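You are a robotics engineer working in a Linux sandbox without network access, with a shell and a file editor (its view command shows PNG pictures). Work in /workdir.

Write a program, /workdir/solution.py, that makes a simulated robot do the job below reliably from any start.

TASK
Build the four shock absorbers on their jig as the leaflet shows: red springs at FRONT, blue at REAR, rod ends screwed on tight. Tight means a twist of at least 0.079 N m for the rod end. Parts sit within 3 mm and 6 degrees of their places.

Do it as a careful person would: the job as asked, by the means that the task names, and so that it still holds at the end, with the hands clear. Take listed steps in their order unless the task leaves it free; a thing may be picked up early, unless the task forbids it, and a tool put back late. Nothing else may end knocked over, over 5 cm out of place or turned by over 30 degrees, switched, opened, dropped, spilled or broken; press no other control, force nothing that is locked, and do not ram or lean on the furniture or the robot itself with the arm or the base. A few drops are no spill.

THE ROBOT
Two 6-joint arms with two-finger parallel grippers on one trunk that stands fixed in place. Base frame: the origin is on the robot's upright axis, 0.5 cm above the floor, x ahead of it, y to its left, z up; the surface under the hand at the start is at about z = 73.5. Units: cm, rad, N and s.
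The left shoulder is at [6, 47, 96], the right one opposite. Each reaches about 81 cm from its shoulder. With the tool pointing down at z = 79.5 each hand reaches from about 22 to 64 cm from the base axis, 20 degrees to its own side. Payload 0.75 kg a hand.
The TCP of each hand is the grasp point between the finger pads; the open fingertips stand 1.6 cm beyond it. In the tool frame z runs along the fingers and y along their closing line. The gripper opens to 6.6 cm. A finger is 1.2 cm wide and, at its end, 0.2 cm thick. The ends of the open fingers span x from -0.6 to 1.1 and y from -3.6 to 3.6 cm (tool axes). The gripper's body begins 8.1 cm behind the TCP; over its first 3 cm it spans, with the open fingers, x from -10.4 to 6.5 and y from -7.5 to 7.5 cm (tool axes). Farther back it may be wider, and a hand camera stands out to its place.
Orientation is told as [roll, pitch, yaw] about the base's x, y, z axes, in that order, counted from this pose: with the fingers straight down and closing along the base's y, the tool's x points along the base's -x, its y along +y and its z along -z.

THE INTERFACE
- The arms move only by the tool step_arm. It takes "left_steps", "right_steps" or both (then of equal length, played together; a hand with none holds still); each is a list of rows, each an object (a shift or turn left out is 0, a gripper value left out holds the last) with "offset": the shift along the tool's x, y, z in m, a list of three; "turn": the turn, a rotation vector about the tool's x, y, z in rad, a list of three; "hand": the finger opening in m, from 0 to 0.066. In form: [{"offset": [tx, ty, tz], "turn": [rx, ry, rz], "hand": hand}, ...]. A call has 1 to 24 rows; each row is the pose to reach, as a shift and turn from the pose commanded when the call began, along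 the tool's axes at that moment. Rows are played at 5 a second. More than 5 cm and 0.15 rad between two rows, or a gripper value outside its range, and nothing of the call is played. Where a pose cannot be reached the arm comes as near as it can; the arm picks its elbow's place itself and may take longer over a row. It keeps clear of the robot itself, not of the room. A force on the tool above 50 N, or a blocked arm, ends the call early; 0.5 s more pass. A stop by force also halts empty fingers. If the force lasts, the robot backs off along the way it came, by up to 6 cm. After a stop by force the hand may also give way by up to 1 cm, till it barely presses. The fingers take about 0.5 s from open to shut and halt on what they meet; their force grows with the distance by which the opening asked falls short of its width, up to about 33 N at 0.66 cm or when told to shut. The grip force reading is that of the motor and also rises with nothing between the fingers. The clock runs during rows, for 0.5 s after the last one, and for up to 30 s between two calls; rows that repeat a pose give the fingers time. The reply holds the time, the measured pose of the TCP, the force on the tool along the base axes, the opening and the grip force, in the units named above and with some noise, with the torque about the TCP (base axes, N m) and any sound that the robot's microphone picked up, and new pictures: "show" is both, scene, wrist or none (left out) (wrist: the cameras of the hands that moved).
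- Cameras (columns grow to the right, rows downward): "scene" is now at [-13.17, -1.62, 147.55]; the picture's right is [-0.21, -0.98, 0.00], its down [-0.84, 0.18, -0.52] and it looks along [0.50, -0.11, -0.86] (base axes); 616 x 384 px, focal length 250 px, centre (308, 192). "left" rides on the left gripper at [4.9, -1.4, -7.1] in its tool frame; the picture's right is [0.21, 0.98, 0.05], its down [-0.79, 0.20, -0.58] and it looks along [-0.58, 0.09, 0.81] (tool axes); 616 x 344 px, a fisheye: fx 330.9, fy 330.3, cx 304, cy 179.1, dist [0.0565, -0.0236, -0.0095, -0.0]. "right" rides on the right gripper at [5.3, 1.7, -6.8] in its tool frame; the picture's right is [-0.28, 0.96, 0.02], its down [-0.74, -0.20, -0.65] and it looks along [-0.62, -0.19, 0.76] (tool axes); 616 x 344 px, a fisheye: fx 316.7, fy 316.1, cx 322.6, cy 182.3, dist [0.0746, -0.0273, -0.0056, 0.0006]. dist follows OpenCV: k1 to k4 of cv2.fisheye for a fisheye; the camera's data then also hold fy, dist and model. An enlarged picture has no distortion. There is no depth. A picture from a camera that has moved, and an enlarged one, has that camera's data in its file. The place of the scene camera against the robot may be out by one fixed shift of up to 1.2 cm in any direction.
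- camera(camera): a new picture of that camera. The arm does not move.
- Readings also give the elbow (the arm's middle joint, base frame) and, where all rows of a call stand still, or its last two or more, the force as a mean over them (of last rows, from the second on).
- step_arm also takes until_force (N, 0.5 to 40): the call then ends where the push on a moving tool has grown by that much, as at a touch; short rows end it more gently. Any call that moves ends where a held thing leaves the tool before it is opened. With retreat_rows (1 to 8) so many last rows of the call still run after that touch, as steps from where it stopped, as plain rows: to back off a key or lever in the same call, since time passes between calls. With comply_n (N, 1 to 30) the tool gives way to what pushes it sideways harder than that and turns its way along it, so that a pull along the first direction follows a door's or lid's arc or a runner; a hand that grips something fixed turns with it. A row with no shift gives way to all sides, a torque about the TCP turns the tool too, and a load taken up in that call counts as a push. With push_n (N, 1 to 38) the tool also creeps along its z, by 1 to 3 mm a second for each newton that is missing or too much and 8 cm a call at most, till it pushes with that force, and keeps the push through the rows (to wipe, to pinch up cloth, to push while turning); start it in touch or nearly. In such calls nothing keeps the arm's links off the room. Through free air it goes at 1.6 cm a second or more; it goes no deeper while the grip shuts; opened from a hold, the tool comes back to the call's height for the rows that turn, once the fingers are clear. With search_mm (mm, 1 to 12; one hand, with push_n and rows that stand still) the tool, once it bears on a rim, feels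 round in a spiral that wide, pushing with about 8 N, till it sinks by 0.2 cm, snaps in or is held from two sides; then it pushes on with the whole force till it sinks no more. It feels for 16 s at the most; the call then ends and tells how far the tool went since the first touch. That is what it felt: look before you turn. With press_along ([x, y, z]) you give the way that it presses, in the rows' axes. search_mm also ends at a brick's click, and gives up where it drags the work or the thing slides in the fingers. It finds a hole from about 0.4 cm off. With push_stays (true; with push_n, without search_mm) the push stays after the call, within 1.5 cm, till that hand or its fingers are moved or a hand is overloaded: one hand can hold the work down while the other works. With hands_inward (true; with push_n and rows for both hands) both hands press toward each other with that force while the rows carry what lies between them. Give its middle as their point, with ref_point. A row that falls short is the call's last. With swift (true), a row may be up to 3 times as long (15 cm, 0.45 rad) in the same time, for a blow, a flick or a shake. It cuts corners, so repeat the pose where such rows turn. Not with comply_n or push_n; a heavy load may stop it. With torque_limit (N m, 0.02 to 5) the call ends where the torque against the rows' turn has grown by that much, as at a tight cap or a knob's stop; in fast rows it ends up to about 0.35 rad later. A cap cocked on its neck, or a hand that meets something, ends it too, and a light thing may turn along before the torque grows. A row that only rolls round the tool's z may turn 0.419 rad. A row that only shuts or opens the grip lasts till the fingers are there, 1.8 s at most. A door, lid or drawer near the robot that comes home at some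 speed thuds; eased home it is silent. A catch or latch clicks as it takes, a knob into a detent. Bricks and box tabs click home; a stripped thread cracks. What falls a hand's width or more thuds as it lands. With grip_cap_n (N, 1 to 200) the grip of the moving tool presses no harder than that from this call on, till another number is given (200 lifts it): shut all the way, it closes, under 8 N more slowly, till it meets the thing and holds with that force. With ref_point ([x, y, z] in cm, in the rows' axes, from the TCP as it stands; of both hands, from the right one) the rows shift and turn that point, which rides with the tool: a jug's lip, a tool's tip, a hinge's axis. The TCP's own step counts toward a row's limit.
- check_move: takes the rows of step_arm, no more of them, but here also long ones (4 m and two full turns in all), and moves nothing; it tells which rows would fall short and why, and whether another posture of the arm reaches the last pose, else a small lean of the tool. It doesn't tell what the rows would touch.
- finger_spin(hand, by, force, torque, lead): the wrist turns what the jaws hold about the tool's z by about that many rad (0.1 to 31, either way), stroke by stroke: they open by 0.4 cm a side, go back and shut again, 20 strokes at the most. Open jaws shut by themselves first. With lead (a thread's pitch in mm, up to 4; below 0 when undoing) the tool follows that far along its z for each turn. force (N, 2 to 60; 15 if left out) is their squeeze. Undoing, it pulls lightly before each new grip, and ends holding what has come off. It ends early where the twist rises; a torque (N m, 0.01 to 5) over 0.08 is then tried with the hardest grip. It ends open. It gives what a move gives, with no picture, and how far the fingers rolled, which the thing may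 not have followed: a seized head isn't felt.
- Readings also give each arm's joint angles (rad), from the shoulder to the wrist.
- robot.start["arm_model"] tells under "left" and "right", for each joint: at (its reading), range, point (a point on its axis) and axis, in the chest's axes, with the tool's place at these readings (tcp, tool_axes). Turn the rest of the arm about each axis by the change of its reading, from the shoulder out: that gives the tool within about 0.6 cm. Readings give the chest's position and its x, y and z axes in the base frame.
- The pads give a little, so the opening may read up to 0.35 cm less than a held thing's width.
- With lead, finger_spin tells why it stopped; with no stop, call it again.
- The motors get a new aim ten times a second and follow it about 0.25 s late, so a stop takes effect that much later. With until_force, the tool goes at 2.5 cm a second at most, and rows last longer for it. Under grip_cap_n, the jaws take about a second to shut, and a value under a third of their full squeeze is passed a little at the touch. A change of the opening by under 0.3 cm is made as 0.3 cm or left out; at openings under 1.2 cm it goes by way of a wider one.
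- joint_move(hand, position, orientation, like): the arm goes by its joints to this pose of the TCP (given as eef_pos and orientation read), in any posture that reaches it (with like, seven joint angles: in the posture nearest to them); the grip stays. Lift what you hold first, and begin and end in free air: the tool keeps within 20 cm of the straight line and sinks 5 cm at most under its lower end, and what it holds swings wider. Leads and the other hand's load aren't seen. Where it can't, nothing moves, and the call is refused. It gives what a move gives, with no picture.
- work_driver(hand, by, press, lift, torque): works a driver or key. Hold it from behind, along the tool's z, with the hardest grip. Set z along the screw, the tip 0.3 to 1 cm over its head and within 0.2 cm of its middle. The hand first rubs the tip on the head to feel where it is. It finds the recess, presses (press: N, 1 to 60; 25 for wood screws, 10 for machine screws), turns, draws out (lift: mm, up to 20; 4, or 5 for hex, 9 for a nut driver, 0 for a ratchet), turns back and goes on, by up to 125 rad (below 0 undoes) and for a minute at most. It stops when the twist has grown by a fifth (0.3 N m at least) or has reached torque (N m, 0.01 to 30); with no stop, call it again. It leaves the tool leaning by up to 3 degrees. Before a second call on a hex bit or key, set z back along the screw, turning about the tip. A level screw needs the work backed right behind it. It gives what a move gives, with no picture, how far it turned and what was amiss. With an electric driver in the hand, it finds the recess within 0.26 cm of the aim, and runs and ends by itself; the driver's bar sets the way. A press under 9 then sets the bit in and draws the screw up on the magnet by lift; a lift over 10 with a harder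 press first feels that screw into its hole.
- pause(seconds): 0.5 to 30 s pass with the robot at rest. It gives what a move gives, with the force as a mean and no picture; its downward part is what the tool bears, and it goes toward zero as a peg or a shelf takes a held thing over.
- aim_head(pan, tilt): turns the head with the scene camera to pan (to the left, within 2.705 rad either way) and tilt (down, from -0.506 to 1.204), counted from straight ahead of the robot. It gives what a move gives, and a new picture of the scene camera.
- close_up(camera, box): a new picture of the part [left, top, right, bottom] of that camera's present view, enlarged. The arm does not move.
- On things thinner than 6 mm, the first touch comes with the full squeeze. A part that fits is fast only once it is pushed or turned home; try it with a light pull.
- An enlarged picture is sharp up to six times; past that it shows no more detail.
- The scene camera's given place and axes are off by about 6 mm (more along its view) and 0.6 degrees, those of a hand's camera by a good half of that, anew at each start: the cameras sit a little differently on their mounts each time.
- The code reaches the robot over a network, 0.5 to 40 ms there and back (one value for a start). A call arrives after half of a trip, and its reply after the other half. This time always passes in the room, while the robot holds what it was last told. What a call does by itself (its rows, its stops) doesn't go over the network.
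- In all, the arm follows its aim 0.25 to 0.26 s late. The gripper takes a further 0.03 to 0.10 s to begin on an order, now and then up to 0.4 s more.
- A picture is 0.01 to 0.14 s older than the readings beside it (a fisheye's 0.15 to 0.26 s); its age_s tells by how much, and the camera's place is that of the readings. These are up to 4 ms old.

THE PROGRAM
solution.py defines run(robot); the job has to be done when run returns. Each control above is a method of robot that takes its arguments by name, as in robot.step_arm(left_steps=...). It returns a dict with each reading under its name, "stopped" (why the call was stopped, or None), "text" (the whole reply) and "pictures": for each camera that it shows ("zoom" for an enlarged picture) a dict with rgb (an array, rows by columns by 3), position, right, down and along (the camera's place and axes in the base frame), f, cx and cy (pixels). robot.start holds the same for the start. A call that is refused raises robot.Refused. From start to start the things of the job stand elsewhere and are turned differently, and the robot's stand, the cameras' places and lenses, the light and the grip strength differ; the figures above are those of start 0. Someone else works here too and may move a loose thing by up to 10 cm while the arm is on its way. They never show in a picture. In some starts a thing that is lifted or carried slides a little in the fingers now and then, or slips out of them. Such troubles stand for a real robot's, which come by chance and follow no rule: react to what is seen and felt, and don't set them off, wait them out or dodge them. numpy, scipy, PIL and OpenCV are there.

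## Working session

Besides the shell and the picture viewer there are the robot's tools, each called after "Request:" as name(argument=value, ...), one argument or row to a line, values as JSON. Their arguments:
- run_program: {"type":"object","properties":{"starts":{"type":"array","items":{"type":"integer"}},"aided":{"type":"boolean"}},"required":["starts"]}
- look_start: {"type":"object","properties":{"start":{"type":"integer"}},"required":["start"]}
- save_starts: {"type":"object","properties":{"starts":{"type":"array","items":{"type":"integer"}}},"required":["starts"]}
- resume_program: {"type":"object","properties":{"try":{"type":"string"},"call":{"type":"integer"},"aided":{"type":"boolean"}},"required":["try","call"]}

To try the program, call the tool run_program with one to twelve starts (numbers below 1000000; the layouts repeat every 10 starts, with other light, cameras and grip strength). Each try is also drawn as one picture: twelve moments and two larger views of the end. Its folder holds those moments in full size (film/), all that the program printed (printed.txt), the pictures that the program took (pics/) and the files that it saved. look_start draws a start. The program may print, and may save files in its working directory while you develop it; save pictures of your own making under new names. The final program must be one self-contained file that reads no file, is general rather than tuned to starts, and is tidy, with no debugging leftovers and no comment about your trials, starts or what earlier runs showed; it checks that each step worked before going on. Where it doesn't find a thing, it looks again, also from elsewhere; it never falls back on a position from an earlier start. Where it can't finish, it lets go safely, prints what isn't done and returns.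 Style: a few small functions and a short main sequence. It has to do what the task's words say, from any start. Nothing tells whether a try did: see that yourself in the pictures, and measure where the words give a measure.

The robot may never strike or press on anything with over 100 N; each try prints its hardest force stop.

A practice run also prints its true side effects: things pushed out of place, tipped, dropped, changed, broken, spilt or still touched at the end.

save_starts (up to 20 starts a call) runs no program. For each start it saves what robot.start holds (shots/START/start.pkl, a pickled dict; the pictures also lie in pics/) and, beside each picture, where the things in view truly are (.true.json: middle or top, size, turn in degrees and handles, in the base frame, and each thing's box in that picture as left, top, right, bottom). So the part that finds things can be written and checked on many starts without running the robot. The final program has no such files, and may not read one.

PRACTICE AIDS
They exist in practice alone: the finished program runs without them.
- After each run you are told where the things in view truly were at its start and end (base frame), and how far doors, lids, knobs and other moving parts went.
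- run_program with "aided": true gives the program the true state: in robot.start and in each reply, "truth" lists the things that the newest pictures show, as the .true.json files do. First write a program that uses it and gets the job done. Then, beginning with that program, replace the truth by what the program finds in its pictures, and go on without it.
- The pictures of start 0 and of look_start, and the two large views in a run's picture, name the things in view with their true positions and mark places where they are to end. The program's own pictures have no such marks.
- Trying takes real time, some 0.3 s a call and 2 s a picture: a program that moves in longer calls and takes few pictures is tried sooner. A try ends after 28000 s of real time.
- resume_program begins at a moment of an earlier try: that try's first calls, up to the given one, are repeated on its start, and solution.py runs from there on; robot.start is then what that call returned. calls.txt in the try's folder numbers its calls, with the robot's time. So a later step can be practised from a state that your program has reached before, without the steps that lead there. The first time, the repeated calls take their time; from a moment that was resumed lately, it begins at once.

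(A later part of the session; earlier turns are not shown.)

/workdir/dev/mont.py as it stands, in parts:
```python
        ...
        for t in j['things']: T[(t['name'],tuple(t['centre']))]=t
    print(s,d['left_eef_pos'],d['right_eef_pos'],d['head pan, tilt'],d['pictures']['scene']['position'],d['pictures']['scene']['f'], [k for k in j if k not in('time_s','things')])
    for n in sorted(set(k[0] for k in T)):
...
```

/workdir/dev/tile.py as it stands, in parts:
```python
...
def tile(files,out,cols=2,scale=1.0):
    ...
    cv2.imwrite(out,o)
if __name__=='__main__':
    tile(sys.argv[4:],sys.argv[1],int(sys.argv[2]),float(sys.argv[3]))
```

Request:
run_program(
  starts=[0,1,2,3,4,5,6,7,8,9],
  aided=true,
)

```text
start 0: the program ran to its end; ended at 7 s after 15 calls; force stops 0; side effects: none; picture: runs/004_start0/film.png
truly, at the start (base frame, cm): damper middle [47.3, 25.5, 79.4], turned 67.0 degrees; preload collar middle [50.8, -29.9, 73.9], turned -118.0 degrees; red coil spring middle [66.0, 10.4, 76.3], turned -104.0 degrees; yellow spring cup middle [36.0, 5.9, 74.1], turned 35.0 degrees; damper middle [53.2, 23.4, 79.4], turned 37.0 degrees; preload collar middle [47.2, -23.9, 73.9], turned -77.0 degrees; red coil spring middle [65.3, 3.4, 76.3], turned -83.0 degrees; yellow spring cup middle [63.4, -8.1, 74.1], turned 149.0 degrees; damper middle [45.1, 19.6, 79.4], turned -139.0 degrees; preload collar middle [65.8, -20.1, 73.9], turned 155.0 degrees; blue coil spring middle [67.6, 25.9, 76.3], turned -9.0 degrees; yellow spring cup middle [27.6, -3.5, 74.1], turned 3.0 degrees; damper middle [51.0, 17.5, 79.4], turned -157.0 degrees; preload collar middle [39.6, -43.6, 73.9], turned -175.0 degrees; blue coil spring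 middle [60.1, -3.8, 76.3], turned -87.0 degrees; yellow spring cup middle [55.1, -9.8, 74.1], turned -50.0 degrees
truly, at the end (base frame, cm): damper middle [47.3, 25.5, 79.4], turned 67.0 degrees; preload collar middle [50.8, -29.9, 73.9], turned -118.0 degrees; red coil spring middle [66.0, 10.4, 76.3], turned -104.0 degrees; yellow spring cup middle [36.0, 5.9, 74.1], turned 35.0 degrees; damper middle [53.2, 23.4, 79.4], turned 37.0 degrees; preload collar middle [47.2, -23.9, 73.9], turned -77.0 degrees; red coil spring middle [65.3, 3.4, 76.3], turned -83.0 degrees; yellow spring cup middle [63.4, -8.1, 74.1], turned 149.0 degrees; damper middle [45.1, 19.6, 79.4], turned -139.0 degrees; preload collar middle [65.8, -20.1, 73.9], turned 155.0 degrees; blue coil spring middle [67.6, 25.9, 76.3], turned -9.0 degrees; yellow spring cup middle [27.6, -3.5, 74.1], turned 3.0 degrees; damper middle [51.0, 17.5, 79.4], turned -157.0 degrees; preload collar middle [39.6, -43.6, 73.9], turned -175.0 degrees; blue coil spring middle [60.1, -3.8, 76.3], turned -87.0 degrees; yellow spring cup middle [55.1, -9.8, 74.1], turned -50.0 degrees
4 3

start 1: the program ran to its end; ended at 7 s after 15 calls; force stops 0; side effects: none; picture: runs/004_start1/film.png
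truly, at the start (base frame, cm): damper middle [36.8, 17.1, 80.7], turned -158.0 degrees; preload collar middle [64.7, 6.8, 75.3], turned 127.0 degrees; red coil spring middle [56.0, 15.3, 77.7], turned -48.0 degrees; yellow spring cup middle [63.9, -39.0, 75.4], turned 142.0 degrees; damper middle [43.0, 17.9, 80.7], turned -122.0 degrees; preload collar middle [66.4, -24.6, 75.3], turned 149.0 degrees; red coil spring middle [62.2, 1.8, 77.7], turned -42.0 degrees; yellow spring cup middle [56.8, -37.3, 75.4], turned -12.0 degrees; damper middle [37.6, 10.9, 80.7], turned -22.0 degrees; preload collar middle [52.6, -41.0, 75.3], turned -19.0 degrees; blue coil spring middle [50.9, 28.7, 77.7], turned -145.0 degrees; yellow spring cup middle [72.1, -21.2, 75.4], turned -157.0 degrees; damper middle [43.8, 11.7, 80.7], turned 143.0 degrees; preload collar middle [65.0, -7.9, 75.3], turned -88.0 degrees; blue coil spring middle [52.3, 24.6, 77.7], turned -109.0 degrees; yellow spring cup middle [42.5, -10.2, 75.4], turned -178.0 degrees
truly, at the end (base frame, cm): damper middle [36.8, 17.1, 80.7], turned -158.0 degrees; red coil spring middle [56.0, 15.3, 77.7], turned -48.0 degrees; yellow spring cup middle [63.9, -39.0, 75.4], turned 142.0 degrees; damper middle [43.0, 17.9, 80.7], turned -122.0 degrees; preload collar middle [66.4, -24.6, 75.3], turned 149.0 degrees; red coil spring middle [62.2, 1.8, 77.7], turned -42.0 degrees; yellow spring cup middle [56.8, -37.3, 75.4], turned -12.0 degrees; damper middle [37.6, 10.9, 80.7], turned -22.0 degrees; preload collar middle [52.6, -41.0, 75.3], turned -19.0 degrees; blue coil spring middle [50.9, 28.7, 77.7], turned -145.0 degrees; damper middle [43.8, 11.7, 80.7], turned 143.0 degrees; blue coil spring middle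 [52.3, 24.6, 77.7], turned -109.0 degrees; yellow spring cup middle [42.5, -10.2, 75.4], turned -178.0 degrees; rod end middle [51.0, -24.2, 75.3], turned -86.0 degrees; rod end middle [39.0, -24.8, 77.0], turned -91.0 degrees; rod end middle [43.4, -28.0, 77.0], turned -61.0 degrees
4 3
{'name': 'rod end', 'centre': [51.0, -24.2, 75.3], 'size': [1.4, 1.1, 2.4], 'yaw': -86.0, 'tilt': 98, 'foot_top_z': [74.6, 76.0]}

start 2: the program ran to its end; ended at 7 s after 15 calls; force stops 0; side effects: none; picture: runs/004_start2/film.png
truly, at the start (base frame, cm): damper middle [34.8, 21.8, 80.0], turned -41.0 degrees; preload collar middle [55.4, -16.7, 74.7], turned -168.0 degrees; red coil spring middle [46.7, 13.2, 77.1], turned -40.0 degrees; yellow spring cup middle [38.0, -18.3, 74.9], turned 67.0 degrees; damper middle [40.5, 19.9, 80.0], turned 45.0 degrees; preload collar middle [30.2, -30.5, 74.7], turned -161.0 degrees; red coil spring middle [56.4, -4.1, 77.1], turned 115.0 degrees; yellow spring cup middle [56.6, -21.5, 74.9], turned -149.0 degrees; damper middle [32.9, 16.1, 80.0], turned -117.0 degrees; preload collar middle [52.1, -43.7, 74.7], turned -114.0 degrees; blue coil spring middle [60.9, 24.9, 77.1], turned 83.0 degrees; yellow spring cup middle [67.2, -27.8, 74.9], turned 107.0 degrees; damper middle [38.6, 14.2, 80.0], turned 31.0 degrees; preload collar middle [58.4, -49.1, 74.7], turned 88.0 degrees; blue coil spring middle [53.1, 16.7, 77.1], turned -101.0 degrees; yellow spring cup middle [67.0, -35.5, 74.9], turned 114.0 degrees
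truly, at the end (base frame, cm): damper middle [34.8, 21.8, 80.0], turned -41.0 degrees; preload collar middle [55.4, -16.7, 74.7], turned -168.0 degrees; red coil spring middle [46.7, 13.2, 77.1], turned -40.0 degrees; yellow spring cup middle [38.0, -18.3, 74.9], turned 67.0 degrees; damper middle [40.5, 19.9, 80.0], turned 45.0 degrees; preload collar middle [30.2, -30.5, 74.7], turned -161.0 degrees; red coil spring middle [56.4, -4.1, 77.1], turned 115.0 degrees; yellow spring cup middle [56.6, -21.5, 74.9], turned -149.0 degrees; damper middle [32.9, 16.1, 80.0], turned -117.0 degrees; preload collar middle [52.1, -43.7, 74.7], turned -114.0 degrees; blue coil spring middle [60.9, 24.9, 77.1], turned 83.0 degrees; damper middle [38.6, 14.2, 80.0], turned 31.0 degrees; preload collar middle [58.4, -49.1, 74.7], turned 88.0 degrees; blue coil spring middle [53.1, 16.7, 77.1], turned -101.0 degrees; yellow spring cup middle [67.0, -35.5, 74.9], turned 114.0 degrees; rod end middle [39.1, -29.8, 75.4], turned 172.0 degrees
4 3

start 3: the program ran to its end; ended at 7 s after 18 calls; force stops 0; side effects: none; picture: runs/004_start3/film.png
truly, at the start (base frame, cm): damper middle [35.1, 21.8, 79.7], turned 126.0 degrees; preload collar middle [36.0, -1.6, 74.5], turned -165.0 degrees; red coil spring middle [63.6, 25.4, 76.8], turned -84.0 degrees; yellow spring cup middle [42.9, -22.1, 74.6], turned 166.0 degrees; damper middle [41.1, 22.1, 79.7], turned -24.0 degrees; preload collar middle [59.7, -14.4, 74.5], turned -46.0 degrees; red coil spring middle [53.3, 10.3, 76.8], turned -111.0 degrees; yellow spring cup middle [43.5, -46.3, 74.6], turned -37.0 degrees; damper middle [35.5, 15.8, 79.7], turned 122.0 degrees; preload collar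 middle [31.1, -10.7, 74.5], turned -107.0 degrees; blue coil spring middle [61.9, 5.0, 76.8], turned 48.0 degrees; yellow spring cup middle [63.7, -23.1, 74.6], turned 131.0 degrees; damper middle [41.5, 16.1, 79.7], turned 158.0 degrees; preload collar middle [65.4, -11.2, 74.5], turned 126.0 degrees; blue coil spring middle [53.3, 19.6, 76.8], turned -92.0 degrees; yellow spring cup middle [40.4, -9.1, 74.6], turned -82.0 degrees
truly, at the end (base frame, cm): damper middle [35.1, 21.8, 79.7], turned 126.0 degrees; preload collar middle [36.0, -1.6, 74.5], turned -165.0 degrees; red coil spring middle [63.6, 25.4, 76.8], turned -84.0 degrees; yellow spring cup middle [42.9, -22.1, 74.6], turned 166.0 degrees; damper middle [41.1, 22.1, 79.7], turned -24.0 degrees; preload collar middle [59.7, -14.4, 74.5], turned -46.0 degrees; red coil spring middle [53.3, 10.3, 76.8], turned -111.0 degrees; yellow spring cup middle [43.5, -46.3, 74.6], turned -37.0 degrees; damper middle [35.5, 15.8, 79.7], turned 122.0 degrees; preload collar middle [31.1, -10.7, 74.5], turned -107.0 degrees; blue coil spring middle [61.9, 5.0, 76.8], turned 48.0 degrees; yellow spring cup middle [63.7, -23.1, 74.6], turned 131.0 degrees; damper middle [41.5, 16.1, 79.7], turned 158.0 degrees; preload collar middle [65.4, -11.2, 74.5], turned 126.0 degrees; blue coil spring middle [53.3, 19.6, 76.8], turned -92.0 degrees; yellow spring cup middle [40.4, -9.1, 74.6], turned -82.0 degrees
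5 3

start 4: the program ran to its end; ended at 7 s after 15 calls; force stops 0; side effects: none; picture: runs/004_start4/film.png
truly, at the start (base frame, cm): damper middle [46.4, 26.2, 81.0], turned -148.0 degrees; preload collar middle [42.4, -47.5, 75.0], turned -163.0 degrees; red coil spring middle [60.0, -0.5, 77.7], turned 88.0 degrees; yellow spring cup middle [41.5, -10.1, 75.2], turned -71.0 degrees; damper middle [53.1, 24.4, 81.0], turned 30.0 degrees; preload collar middle [67.4, -32.4, 75.0], turned 88.0 degrees; red coil spring middle [67.6, 9.9, 77.7], turned -71.0 degrees; yellow spring cup middle [58.8, -9.1, 75.2], turned 66.0 degrees; damper middle [44.6, 19.6, 81.0], turned -49.0 degrees; preload collar middle [64.0, -23.0, 75.0], turned -86.0 degrees; blue coil spring middle [53.6, 33.4, 77.7], turned 132.0 degrees; yellow spring cup middle [52.9, -45.7, 75.2], turned 170.0 degrees; damper middle [51.3, 17.8, 81.0], turned -15.0 degrees; preload collar middle [31.0, -29.6, 75.0], turned 132.0 degrees; blue coil spring middle [59.6, 5.1, 77.7], turned -71.0 degrees; yellow spring cup middle [57.0, -34.8, 75.2], turned -15.0 degrees
truly, at the end (base frame, cm): damper middle [46.4, 26.2, 81.0], turned -148.0 degrees; preload collar middle [42.4, -47.5, 75.0], turned -163.0 degrees; red coil spring middle [60.0, -0.5, 77.7], turned 88.0 degrees; yellow spring cup middle [41.5, -10.1, 75.2], turned -71.0 degrees; damper middle [53.1, 24.4, 81.0], turned 30.0 degrees; preload collar middle [67.4, -32.4, 75.0], turned 88.0 degrees; red coil spring middle [67.6, 9.9, 77.7], turned -71.0 degrees; yellow spring cup middle [58.8, -9.1, 75.2], turned 66.0 degrees; damper middle [44.6, 19.6, 81.0], turned -49.0 degrees; preload collar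 middle [64.0, -23.0, 75.0], turned -86.0 degrees; blue coil spring middle [53.6, 33.4, 77.7], turned 132.0 degrees; yellow spring cup middle [52.9, -45.7, 75.2], turned 170.0 degrees; damper middle [51.3, 17.8, 81.0], turned -15.0 degrees; preload collar middle [31.0, -29.6, 75.0], turned 132.0 degrees; blue coil spring middle [59.6, 5.1, 77.7], turned -71.0 degrees; yellow spring cup middle [57.0, -34.8, 75.2], turned -15.0 degrees
4 3

start 5: the program ran to its end; ended at 7 s after 15 calls; force stops 0; side effects: none; picture: runs/004_start5/film.png
truly, at the start (base frame, cm): damper middle [37.8, 18.1, 79.3], turned -91.0 degrees; preload collar middle [61.2, -32.0, 73.8], turned -27.0 degrees; red coil spring middle [52.8, 29.6, 76.3], turned -86.0 degrees; yellow spring cup middle [28.6, -37.2, 74.0], turned -180.0 degrees; damper middle [43.8, 20.0, 79.3], turned 12.0 degrees; preload collar middle [59.2, -22.4, 73.8], turned 172.0 degrees; red coil spring middle [60.0, 19.4, 76.3], turned -73.0 degrees; yellow spring cup middle [56.8, -45.5, 74.0], turned 34.0 degrees; damper middle [39.7, 12.0, 79.3], turned -165.0 degrees; preload collar middle [61.7, -13.2, 73.8], turned -34.0 degrees; blue coil spring middle [63.1, -4.6, 76.3], turned -110.0 degrees; yellow spring cup middle [33.2, -23.6, 74.0], turned 32.0 degrees; damper middle [45.8, 14.0, 79.3], turned -60.0 degrees; preload collar middle [25.7, -31.5, 73.8], turned 140.0 degrees; blue coil spring middle [51.5, 18.4, 76.3], turned -102.0 degrees; yellow spring cup middle [60.2, -36.7, 74.0], turned -134.0 degrees
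truly, at the end (base frame, cm): damper middle [37.8, 18.1, 79.3], turned -91.0 degrees; preload collar middle [61.2, -32.0, 73.8], turned -27.0 degrees; red coil spring middle [52.8, 29.6, 76.3], turned -86.0 degrees; yellow spring cup middle [28.6, -37.2, 74.0], turned -180.0 degrees; damper middle [43.8, 20.0, 79.3], turned 12.0 degrees; preload collar middle [59.2, -22.4, 73.8], turned 172.0 degrees; red coil spring middle [60.0, 19.4, 76.3], turned -73.0 degrees; yellow spring cup middle [56.8, -45.5, 74.0], turned 34.0 degrees; damper middle [39.7, 12.0, 79.3], turned -165.0 degrees; preload collar middle [61.7, -13.2, 73.8], turned -34.0 degrees; blue coil spring middle [63.1, -4.6, 76.3], turned -110.0 degrees; yellow spring cup middle [33.2, -23.6, 74.0], turned 32.0 degrees; damper middle [45.8, 14.0, 79.3], turned -60.0 degrees; preload collar middle [25.7, -31.5, 73.8], turned 140.0 degrees; blue coil spring middle [51.5, 18.4, 76.3], turned -102.0 degrees; yellow spring cup middle [60.2, -36.7, 74.0], turned -134.0 degrees
4 3

start 6: the program ran to its end; ended at 5 s after 15 calls; force stops 0; side effects: none; picture: runs/004_start6/film.png
truly, at the start (base frame, cm): damper middle [44.5, 31.6, 79.3], turned -21.0 degrees; preload collar middle [61.3, -16.2, 74.1], turned 76.0 degrees; red coil spring middle [59.8, 36.0, 76.4], turned 154.0 degrees; yellow spring cup middle [41.9, -3.5, 74.2], turned -125.0 degrees; damper middle [48.6, 36.0, 79.3], turned -147.0 degrees; preload collar middle [54.5, -30.3, 74.1], turned -11.0 degrees; red coil spring middle [65.4, 21.2, 76.4], turned -118.0 degrees; damper middle [48.9, 27.5, 79.3], turned -95.0 degrees; preload collar middle [61.4, -36.6, 74.1], turned 14.0 degrees; blue coil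 spring middle [66.4, 7.6, 76.4], turned -59.0 degrees; yellow spring cup middle [62.2, -7.4, 74.2], turned 71.0 degrees; damper middle [53.0, 31.8, 79.3], turned 63.0 degrees; preload collar middle [48.3, -40.5, 74.1], turned -66.0 degrees; blue coil spring middle [60.0, 17.2, 76.4], turned -104.0 degrees; yellow spring cup middle [32.7, -18.7, 74.2], turned 130.0 degrees; rod end middle [42.3, -9.1, 74.2], turned -50.0 degrees
truly, at the end (base frame, cm): damper middle [44.5, 31.6, 79.3], turned -21.0 degrees; preload collar middle [61.3, -16.2, 74.1], turned 76.0 degrees; red coil spring middle [59.8, 36.0, 76.4], turned 154.0 degrees; yellow spring cup middle [41.9, -3.5, 74.2], turned -125.0 degrees; damper middle [48.6, 36.0, 79.3], turned -147.0 degrees; red coil spring middle [65.4, 21.2, 76.4], turned -118.0 degrees; damper middle [48.9, 27.5, 79.3], turned -95.0 degrees; blue coil spring middle [66.4, 7.6, 76.4], turned -59.0 degrees; damper middle [53.0, 31.8, 79.3], turned 63.0 degrees; preload collar middle [48.3, -40.5, 74.1], turned -66.0 degrees; blue coil spring middle [60.0, 17.2, 76.4], turned -104.0 degrees; yellow spring cup middle [32.7, -18.7, 74.2], turned 130.0 degrees; rod end middle [42.3, -9.1, 74.2], turned -50.0 degrees; rod end middle [49.4, -13.6, 75.7], turned 88.0 degrees; rod end middle [53.3, -21.1, 75.1], turned 5.0 degrees; rod end middle [56.0, -23.8, 75.7], turned 115.0 degrees
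4 3
{'name': 'rod end', 'centre': [42.3, -9.1, 74.2], 'size': [1.3, 1.0, 2.3], 'yaw': -50.0, 'tilt': 98, 'foot_top_z': [73.5, 74.8]}
{'name': 'rod end', 'centre': [49.4, -13.6, 75.7], 'size': [1.3, 1.0, 2.3], 'yaw': 88.0, 'tilt': 0, 'foot_top_z': [74.6, 76.9]}

start 7: the program ran to its end; ended at 7 s after 15 calls; force stops 0; side effects: none; picture: runs/004_start7/film.png
truly, at the start (base frame, cm): damper middle [40.0, 5.2, 79.7], turned -71.0 degrees; preload collar middle [37.0, -11.8, 73.8], turned 58.0 degrees; red coil spring middle [58.3, -0.3, 76.4], turned 148.0 degrees; yellow spring cup middle [61.7, -40.2, 73.9], turned -128.0 degrees; damper middle [46.5, 7.4, 79.7], turned -27.0 degrees; preload collar middle [43.1, -31.7, 73.8], turned 159.0 degrees; red coil spring middle [46.8, 14.7, 76.4], turned 34.0 degrees; yellow spring cup middle [49.9, -64.7, 73.9], turned -145.0 degrees; damper middle [42.2, -1.3, 79.7], turned 2.0 degrees; preload collar middle [62.0, -33.0, 73.8], turned -102.0 degrees; blue coil spring middle [68.3, -21.7, 76.4], turned -41.0 degrees; yellow spring cup middle [31.2, -60.0, 73.9], turned 104.0 degrees; damper middle [48.7, 1.0, 79.7], turned 127.0 degrees; preload collar middle [63.3, -48.8, 73.8], turned 46.0 degrees; blue coil spring middle [63.0, -2.8, 76.4], turned 64.0 degrees; yellow spring cup middle [64.0, -24.3, 73.9], turned -87.0 degrees
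truly, at the end (base frame, cm): damper middle [40.0, 5.2, 79.7], turned -71.0 degrees; preload collar middle [37.0, -11.8, 73.8], turned 58.0 degrees; red coil spring middle [58.3, -0.3, 76.4], turned 148.0 degrees; yellow spring cup middle [61.7, -40.2, 73.9], turned -128.0 degrees; damper middle [46.5, 7.4, 79.7], turned -27.0 degrees; preload collar middle [43.1, -31.7, 73.8], turned 159.0 degrees; red coil spring middle [46.8, 14.7, 76.4], turned 34.0 degrees; yellow spring cup middle [49.9, -64.7, 73.9], turned -145.0 degrees; damper middle [42.2, -1.3, 79.7], turned 2.0 degrees; preload collar middle [62.0, -33.0, 73.8], turned -102.0 degrees; blue coil spring middle [68.3, -21.7, 76.4], turned -41.0 degrees; yellow spring cup middle [31.2, -60.0, 73.9], turned 104.0 degrees; damper middle [48.7, 1.0, 79.7], turned 127.0 degrees; preload collar middle [63.3, -48.8, 73.8], turned 46.0 degrees; blue coil spring middle [63.0, -2.8, 76.4], turned 64.0 degrees; yellow spring cup middle [64.0, -24.3, 73.9], turned -87.0 degrees
4 3

start 8: the program ran to its end; ended at 7 s after 15 calls; force stops 0; side effects: none; picture: runs/004_start8/film.png
truly, at the start (base frame, cm): damper middle [43.0, 20.4, 80.3], turned 40.0 degrees; preload collar middle [62.5, -7.0, 75.0], turned 161.0 degrees; red coil spring middle [69.0, 23.3, 77.3], turned -162.0 degrees; damper middle [48.7, 22.5, 80.3], turned -147.0 degrees; preload collar middle [30.8, -16.2, 75.0], turned 91.0 degrees; red coil spring middle [62.1, 24.8, 77.3], turned -94.0 degrees; yellow spring cup middle [57.2, -10.5, 75.1], turned 0.0 degrees; damper middle [45.2, 14.7, 80.3], turned 143.0 degrees; preload collar middle [66.7, -23.5, 75.0], turned 61.0 degrees; blue coil spring middle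 [60.0, -1.7, 77.3], turned 5.0 degrees; yellow spring cup middle [36.7, -6.7, 75.1], turned 50.0 degrees; damper middle [50.8, 16.9, 80.3], turned -22.0 degrees; preload collar middle [66.7, -37.5, 75.0], turned -46.0 degrees; blue coil spring middle [66.5, 2.3, 77.3], turned -117.0 degrees; yellow spring cup middle [31.5, -5.7, 75.1], turned -26.0 degrees; rod end middle [48.6, -30.3, 76.7], turned 53.0 degrees
truly, at the end (base frame, cm): damper middle [43.0, 20.4, 80.3], turned 40.0 degrees; red coil spring middle [69.0, 23.3, 77.3], turned -162.0 degrees; damper middle [48.7, 22.5, 80.3], turned -147.0 degrees; preload collar middle [30.8, -16.2, 75.0], turned 91.0 degrees; red coil spring middle [62.1, 24.8, 77.3], turned -94.0 degrees; yellow spring cup middle [57.2, -10.5, 75.1], turned 0.0 degrees; damper middle [45.2, 14.7, 80.3], turned 143.0 degrees; blue coil spring middle [60.0, -1.7, 77.3], turned 5.0 degrees; yellow spring cup middle [36.7, -6.7, 75.1], turned 50.0 degrees; damper middle [50.8, 16.9, 80.3], turned -22.0 degrees; blue coil spring middle [66.5, 2.3, 77.3], turned -117.0 degrees; yellow spring cup middle [31.5, -5.7, 75.1], turned -26.0 degrees; rod end middle [48.6, -30.3, 76.7], turned 53.0 degrees; rod end middle [50.1, -34.1, 76.0], turned -162.0 degrees; rod end middle [47.7, -40.2, 76.0], turned 149.0 degrees; rod end middle [46.8, -43.6, 76.7], turned 177.0 degrees
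4 3
{'name': 'rod end', 'centre': [48.6, -30.3, 76.7], 'size': [1.3, 1.0, 2.3], 'yaw': 53.0, 'tilt': 0, 'foot_top_z': [75.5, 77.8]}

start 9: the program ran to its end; ended at 7 s after 18 calls; force stops 0; side effects: none; picture: runs/004_start9/film.png
truly, at the start (base frame, cm): damper middle [42.5, 29.2, 79.2], turned -36.0 degrees; preload collar middle [34.5, -35.6, 73.6], turned -155.0 degrees; red coil spring middle [71.9, 17.6, 76.1], turned 79.0 degrees; yellow spring cup middle [39.5, 1.7, 73.8], turned 130.0 degrees; damper middle [48.3, 26.7, 79.2], turned -113.0 degrees; preload collar middle [37.5, -4.7, 73.6], turned -65.0 degrees; red coil spring middle [56.3, 18.0, 76.1], turned -113.0 degrees; yellow spring cup middle [56.8, -42.1, 73.8], turned 103.0 degrees; damper middle [39.9, 23.3, 79.2], turned -6.0 degrees; preload collar middle [60.1, -33.8, 73.6], turned 158.0 degrees; blue coil spring middle [56.8, 6.8, 76.1], turned -19.0 degrees; yellow spring cup middle [57.1, -14.7, 73.8], turned -171.0 degrees; damper middle [45.8, 20.8, 79.2], turned -5.0 degrees; preload collar middle [37.6, -14.1, 73.6], turned -85.0 degrees; blue coil spring middle [62.7, 43.0, 76.1], turned -112.0 degrees; yellow spring cup middle [62.0, -21.5, 73.8], turned 153.0 degrees
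truly, at the end (base frame, cm): damper middle [42.5, 29.2, 79.2], turned -36.0 degrees; preload collar middle [34.5, -35.6, 73.6], turned -155.0 degrees; red coil spring middle [71.9, 17.6, 76.1], turned 79.0 degrees; yellow spring cup middle [39.5, 1.7, 73.8], turned 130.0 degrees; damper middle [48.3, 26.7, 79.2], turned -113.0 degrees; preload collar middle [37.5, -4.7, 73.6], turned -65.0 degrees; red coil spring middle [56.3, 18.0, 76.1], turned -113.0 degrees; yellow spring cup middle [56.8, -42.1, 73.8], turned 103.0 degrees; damper middle [39.9, 23.3, 79.2], turned -6.0 degrees; preload collar middle [60.1, -33.8, 73.6], turned 158.0 degrees; blue coil spring middle [56.8, 6.8, 76.1], turned -19.0 degrees; yellow spring cup middle [57.1, -14.7, 73.8], turned -171.0 degrees; damper middle [45.8, 20.8, 79.2], turned -5.0 degrees; preload collar middle [37.6, -14.1, 73.6], turned -85.0 degrees; blue coil spring middle [62.7, 43.0, 76.1], turned -112.0 degrees; yellow spring cup middle [62.0, -21.5, 73.8], turned 153.0 degrees
5 3
```

```bash
cd /workdir; cat > dev/ortho.py <<'E'
import pickle, numpy as np, cv2
def ortho(pics,z,x0,x1,y0,y1,res):
    xs=np.arange(x1,x0,-1/res); ys=np.arange(y1,y0,-1/res)
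    X,Y=np.meshgrid(xs,ys,indexing='ij'); P=np.dstack([X,Y,np.full_like(X,z)])
    out=np.zeros(X.shape+(3,),np.uint8); best=np.zeros(X.shape)
    for p in pics:
        d=P-p['position']; zz=d@p['along']
        u=(p['cx']+p['f']*(d@p['right'])/zz).astype(np.float32); v=(p['cy']+p['f']*(d@p['down'])/zz).astype(np.float32)
        h,w=p['rgb'].shape[:2]
        m=np.minimum(np.minimum(u,w-1-u),np.minimum(v,h-1-v))
        im=cv2.remap(p['rgb'],u,v,cv2.INTER_LINEAR)
        k=m>best; out[k]=im[k]; best[k]=m[k]
    return out
if __name__=='__main__':
    from tile import tile
    ims=[]
    for s in range(10):
        S=pickle.load(open(f'runs/004_start{s}/survey.pkl','rb'))
        z=[t for t in S[0][1] if 'spring' in t['name']][0]['foot_top_z'][0]
        o=ortho([p for p,t in S[1:]],z,22,76,-68,15,12)[:,:,::-1].copy()
        o=np.clip(o*(110/np.median(o[o>0])),0,255).astype(np.uint8)
        cv2.putText(o,str(s),(5,20),0,0.7,(0,0,255),2); ims.append(o)
    tile(ims[1:5],'dev/a.png',2); tile(ims[5:],'dev/b.png',2)
E
python3 dev/ortho.py
```

```text
(no output)
```

View /workdir/dev/a.png

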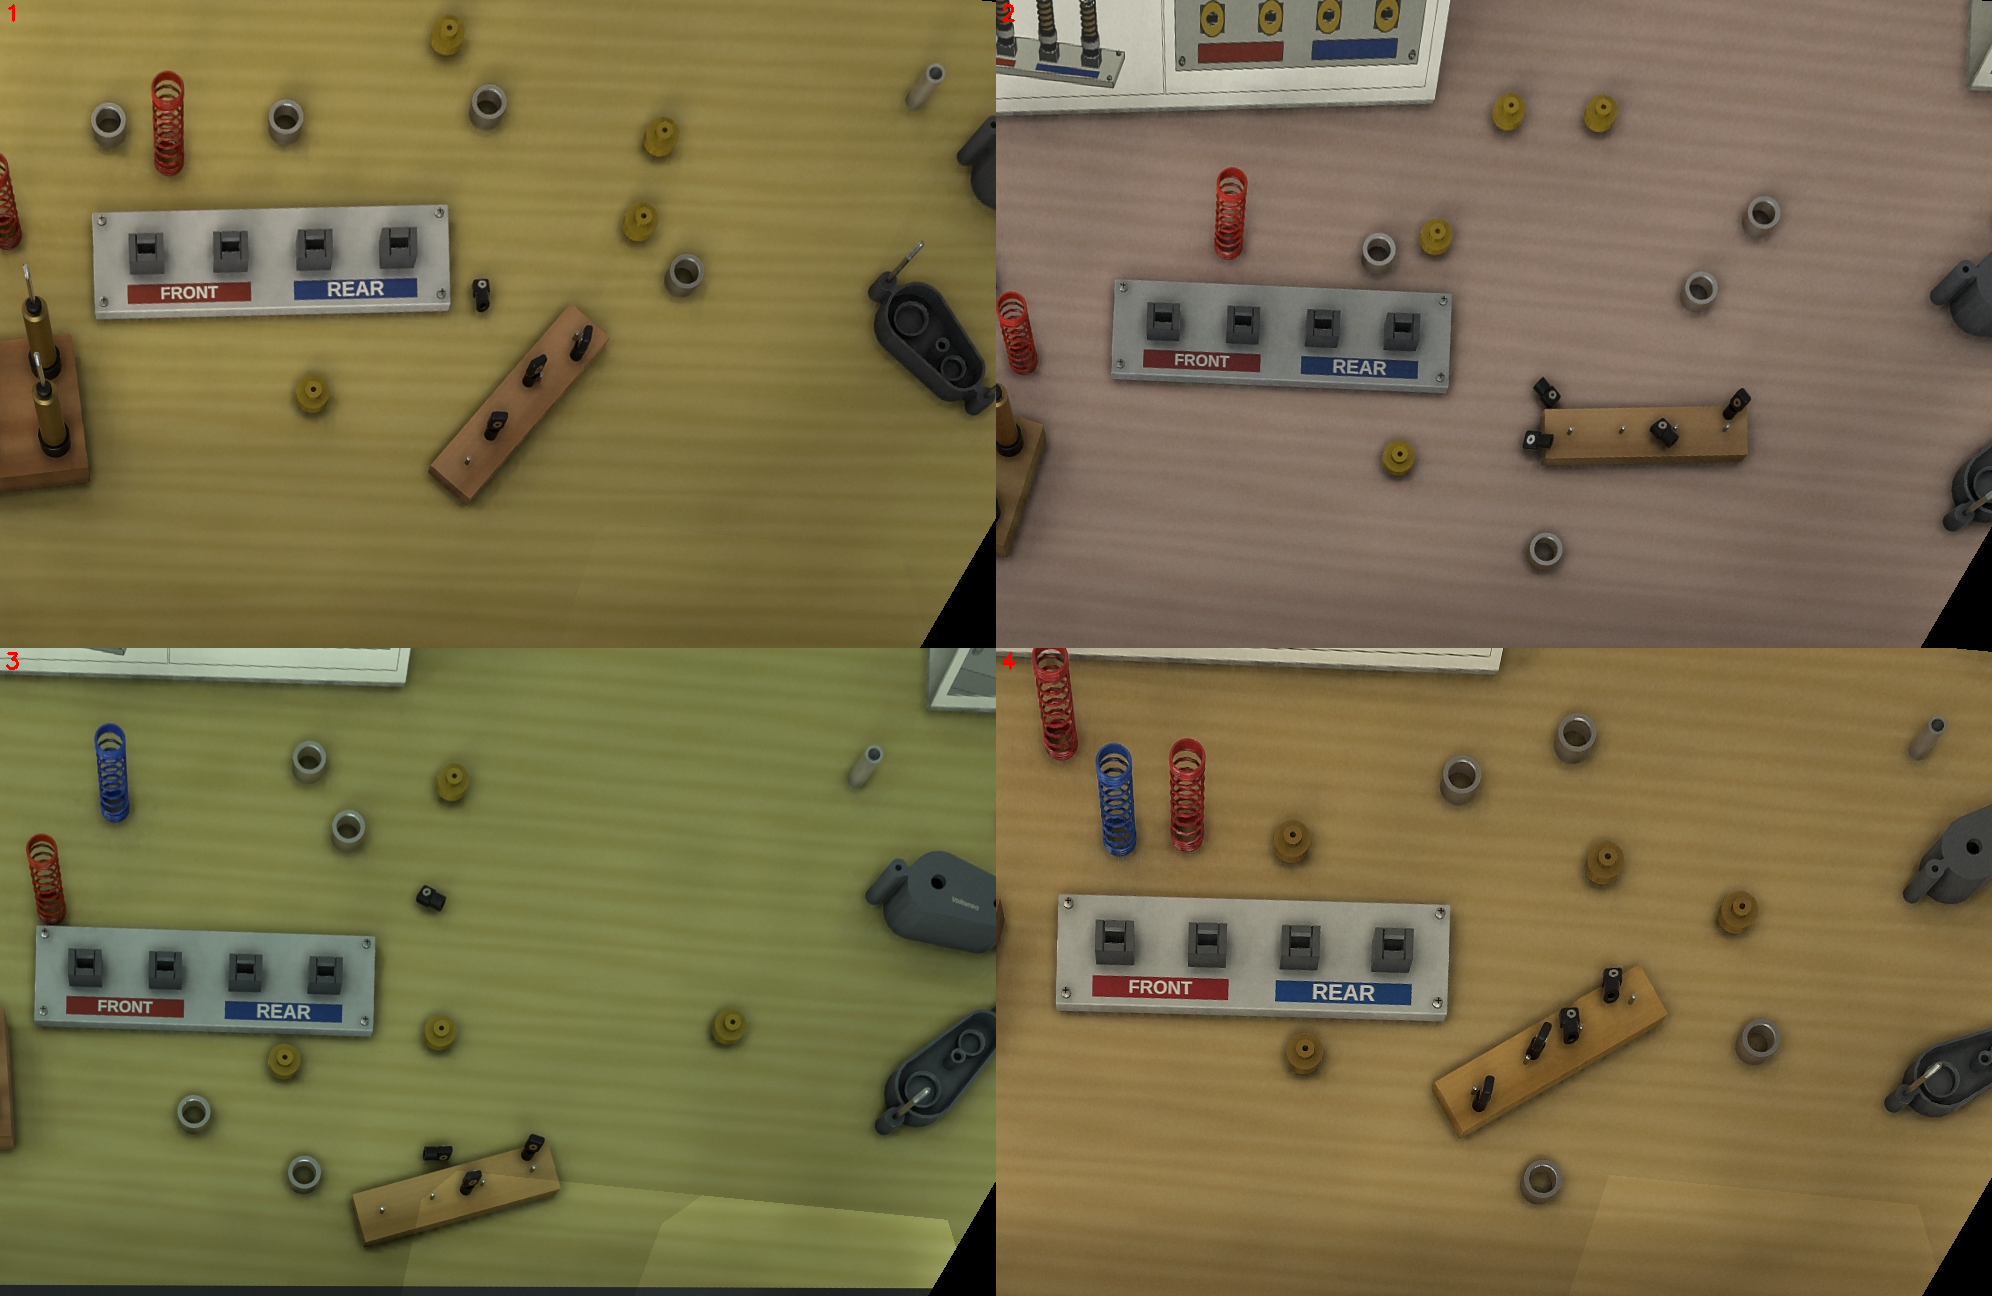

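View /workdir/dev/b.png

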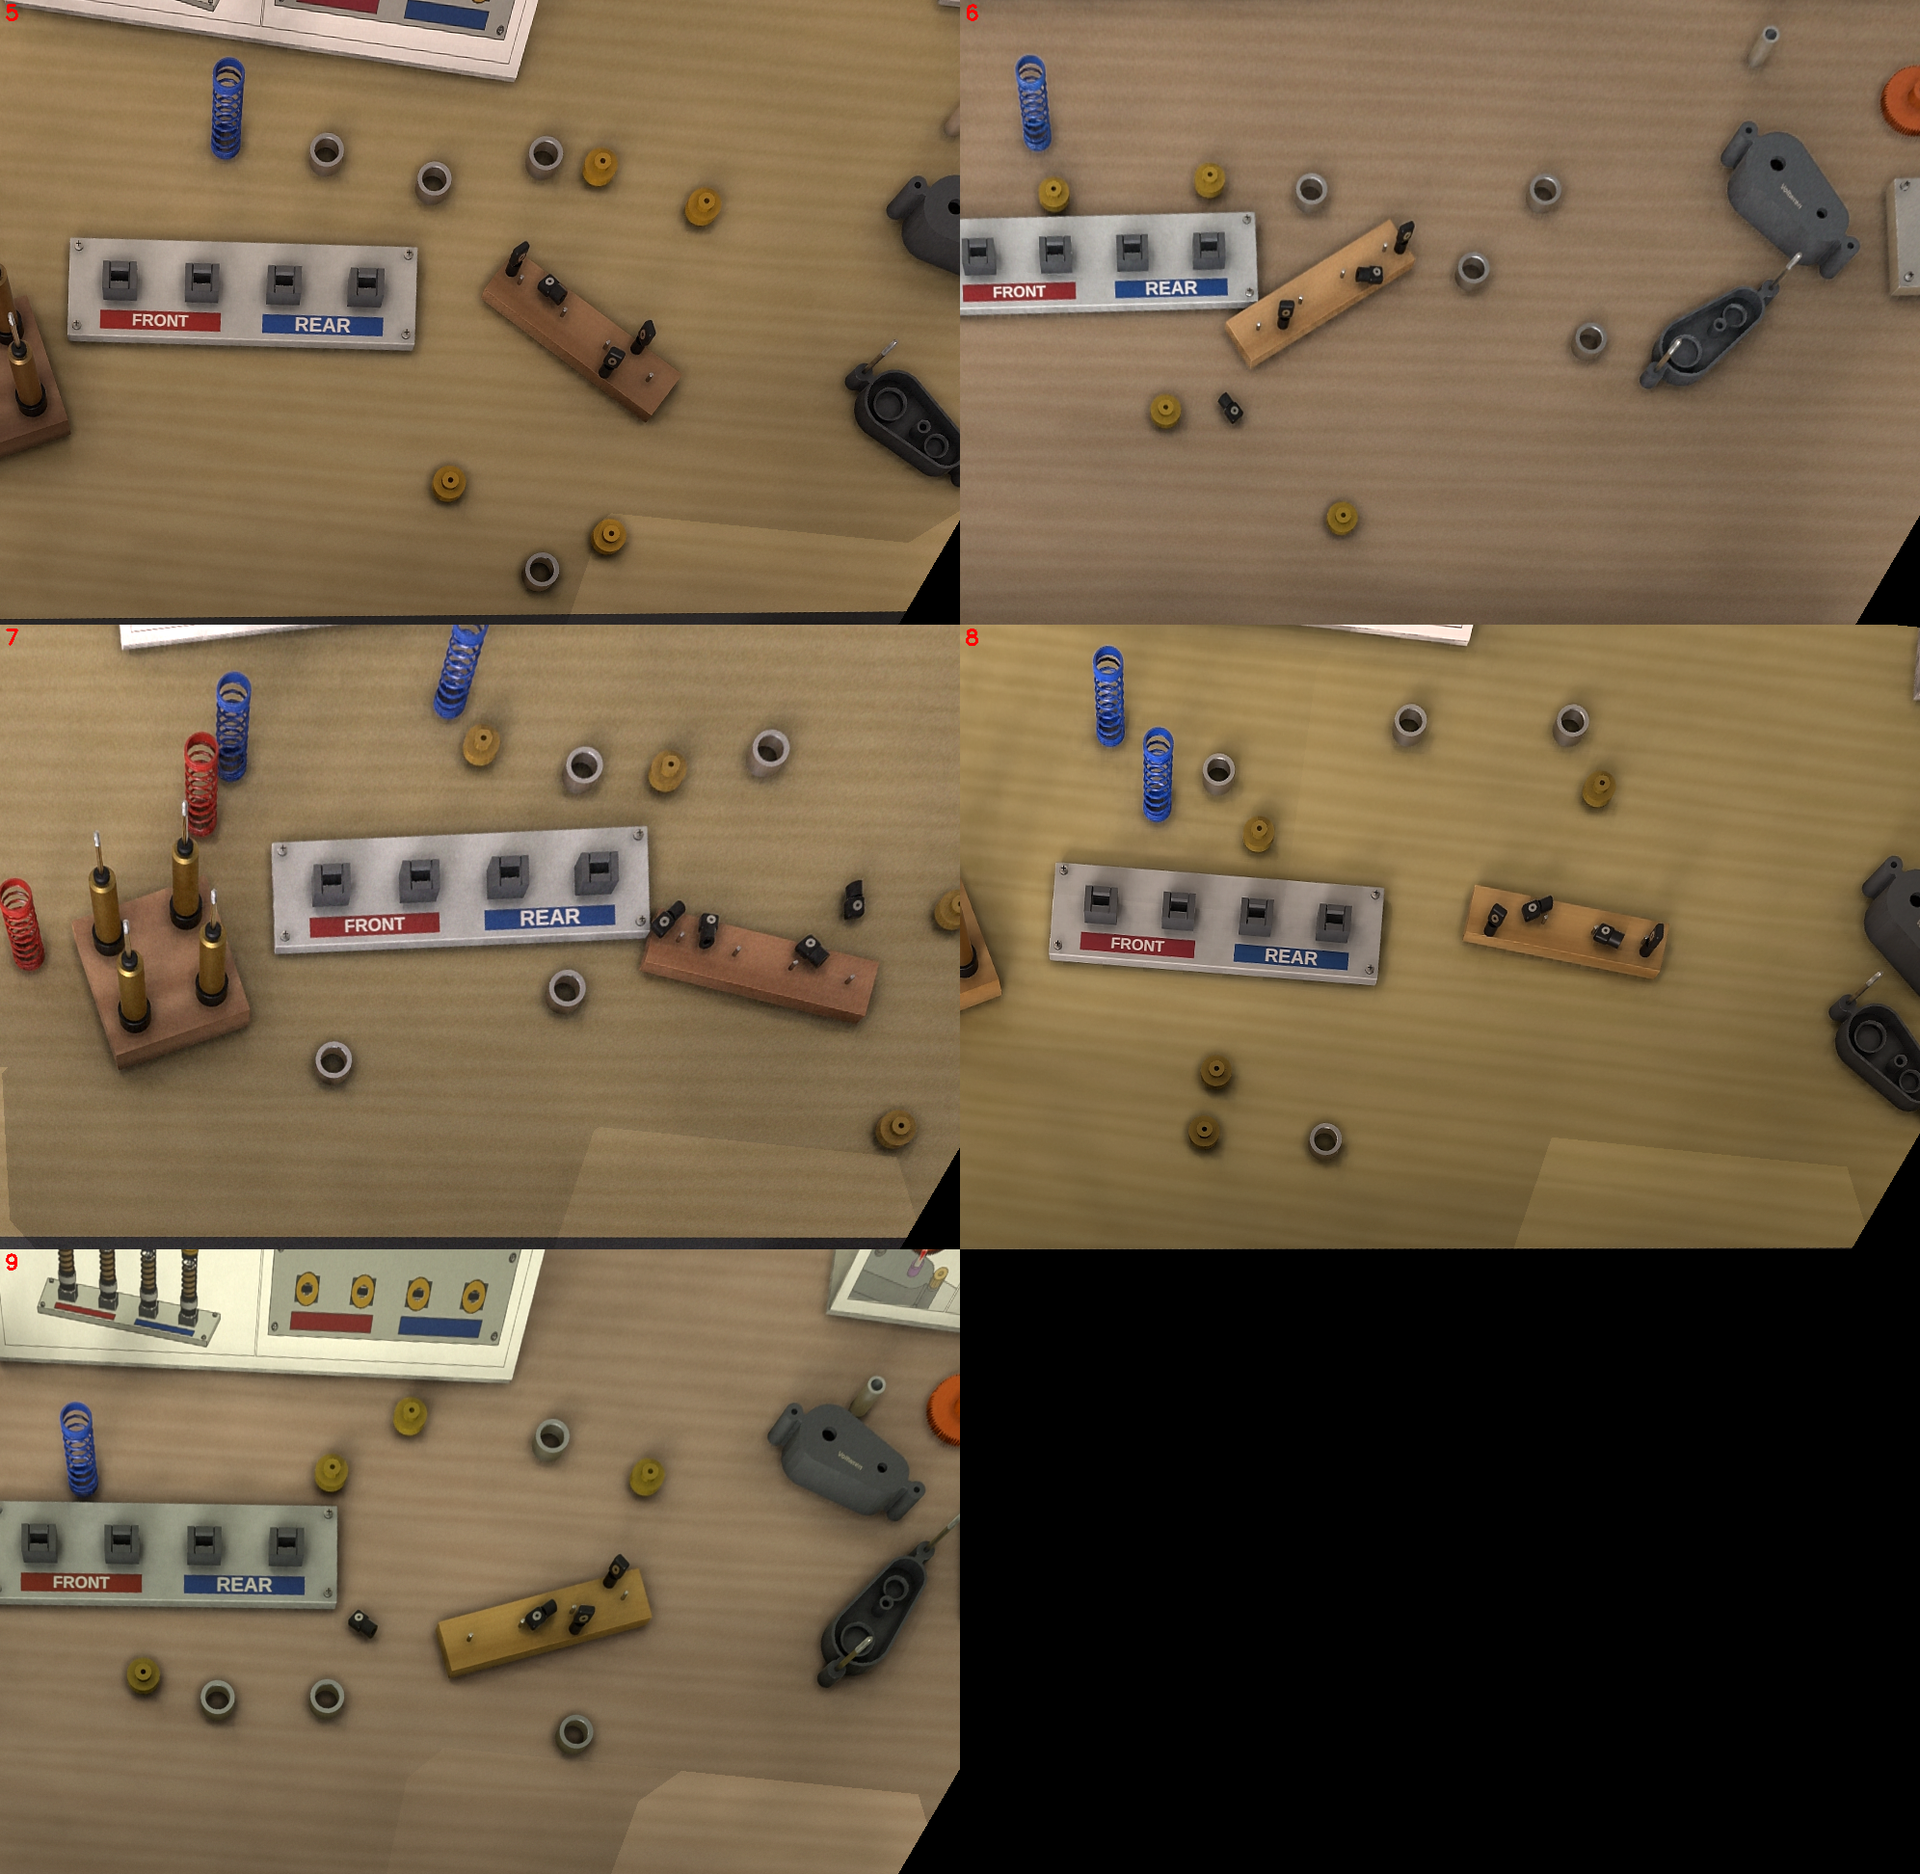

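```bash
cd /workdir; cat > dev/base0.py <<'E'
import numpy as np, pickle, time, cv2
from scipy.spatial.transform import Rotation as Rot
R0=np.diag([-1.,1,-1])
def pose(p,R):
    T=np.eye(4);T[:3,:3]=R;T[:3,3]=p;return T
def rpy2R(o): return Rot.from_euler('xyz',o).as_matrix()@R0
def R2rpy(R): return Rot.from_matrix(R@R0).as_euler('xyz')
LOG=[]
class Arm:
    def __init__(s,robot,side):
        s.r=robot;s.side=side;s.last=robot.start;s.cmd=s.read()
    def read(s,r=None):
        r=r or s.last
        return pose(r[s.side+'_eef_pos'],rpy2R(r[s.side+'_orientation']))
    def log(s,tag):
        r=s.last
        LOG.append(dict(tag=tag,side=s.side,cmd=s.cmd.copy(),T=s.read(),q=r[s.side+'_joint angles'],f=r[s.side+'_force'],tq=r[s.side+'_ft_torque'],w=r[s.side+'_width'],g=r[s.side+'_grip_force'],t=r['clock'],stopped=r['stopped'],text=r['text']))
    def jump(s,p,o,tag='jump'):
        s.last=s.r.joint_move(hand=s.side,position=[float(v) for v in p],orientation=[float(v) for v in o]); s.cmd=pose(p,rpy2R(o)); s.log(tag)
    def row(s,T,hand=None):
        D=np.linalg.inv(s.cmd)@T
        r={'offset':(D[:3,3]/100).tolist(),'turn':Rot.from_matrix(D[:3,:3]).as_rotvec().tolist()}
        if hand is not None: r['hand']=hand/100
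        return r
    def go(s,T,step=3,hand=None,hold=0,tag='go',**kw):
        rv=Rot.from_matrix(s.cmd[:3,:3].T@T[:3,:3]).as_rotvec(); d=T[:3,3]-s.cmd[:3,3]
        n=max(1,int(np.ceil(max(np.linalg.norm(d)/step,np.linalg.norm(rv)/0.14))))
        P=[pose(s.cmd[:3,3]+d*k/n,s.cmd[:3,:3]@Rot.from_rotvec(rv*k/n).as_matrix()) for k in range(1,n+1)]+[T]*hold
        for i in range(0,len(P),24):
            s.last=s.r.step_arm(**{s.side+'_steps':[s.row(X,hand) for X in P[i:i+24]]},**kw); s.cmd=P[i:i+24][-1].copy()
            if s.last['stopped']: print('STOP',s.last['stopped']); break
        s.log(tag); return s.last
    def shift(s,d,**kw):
        T=s.cmd.copy();T[:3,3]+=d;return s.go(T,**kw)
def proj(p,P):
    d=np.array(P,float)-p['position']; x,y,z=d@p['right'],d@p['down'],d@p['along']
    if 'dist' in p:
        r=np.hypot(x,y); th=np.arctan2(r,z); k=p['dist']; td=th*(1+k[0]*th**2+k[1]*th**4+k[2]*th**6+k[3]*th**8)
        return np.stack([p['cx']+p['f']*td*x/r,p['cy']+p['fy']*td*y/r],-1)
    return np.stack([p['cx']+p['f']*x/z,p['cy']+p['f']*y/z],-1)
PICS=[]
def snap(robot,cam,tag=''):
    r=robot.camera(camera=cam); p=r['pictures'][cam]; p['tag']=tag; p['cam']=cam; p['nlog']=len(LOG); PICS.append(p); return p
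def zoom(robot,cam,p,P,k,tag=''):
    u,v=proj(p,P); H,W=p['rgb'].shape[:2]; w,h=W/k,H/k
    u=np.clip(u,w/2,W-w/2);v=np.clip(v,h/2,H-h/2)
    r=robot.close_up(camera=cam,box=[float(u-w/2),float(v-h/2),float(u+w/2),float(v+h/2)]); z=r['pictures']['zoom']; z['tag']=tag; z['cam']=cam;z['nlog']=len(LOG); z['truth']=r.get('truth'); PICS.append(z); return z
def save(): pickle.dump((LOG,PICS),open('log.pkl','wb'))
E
cat dev/base0.py - > solution.py <<'E'
def run(robot):
    t0=time.time()
    L,R=Arm(robot,'left'),Arm(robot,'right')
    print(robot.check_move(right_steps=[{'offset':[0,0,0.01]}])['text'])
    print(robot.check_move(right_steps=[{'offset':[-1.0,0,0.0]}])['text'])
    R.jump([47,-10,88],[0,0,0]); R.shift([0,0,0],hold=5)
    for ax in range(3):
        for sg in (1,-1,1):
            for k in range(10 if sg==1 else 20):
                d=np.zeros(3);d[ax]=0.1*sg;R.shift(d,tag=f'ax{ax}')
    print('time',time.time()-t0,R.last['clock']); t0=time.time()
    L.jump([47,15,92],[-1.2,0,0])
    p=snap(robot,'left'); 
    p=snap(robot,'right'); zoom(robot,'right',p,[47,-8,75],2); zoom(robot,'right',p,[47,-8,75],5)
    r=robot.aim_head(pan=-0.1,tilt=0.8); p=r['pictures']['scene']
    zoom(robot,'scene',p,[47,-10,95],4)
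    R.jump([47,-10,88],[0,0,1.57]); zoom(robot,'scene',p,[47,-10,95],4)
    R.jump([47,-10,95],[0.75,0,1.57]); zoom(robot,'scene',p,[50,-10,100],4)
    print('time',time.time()-t0)
    save()
E
```

```text
(no output)
```

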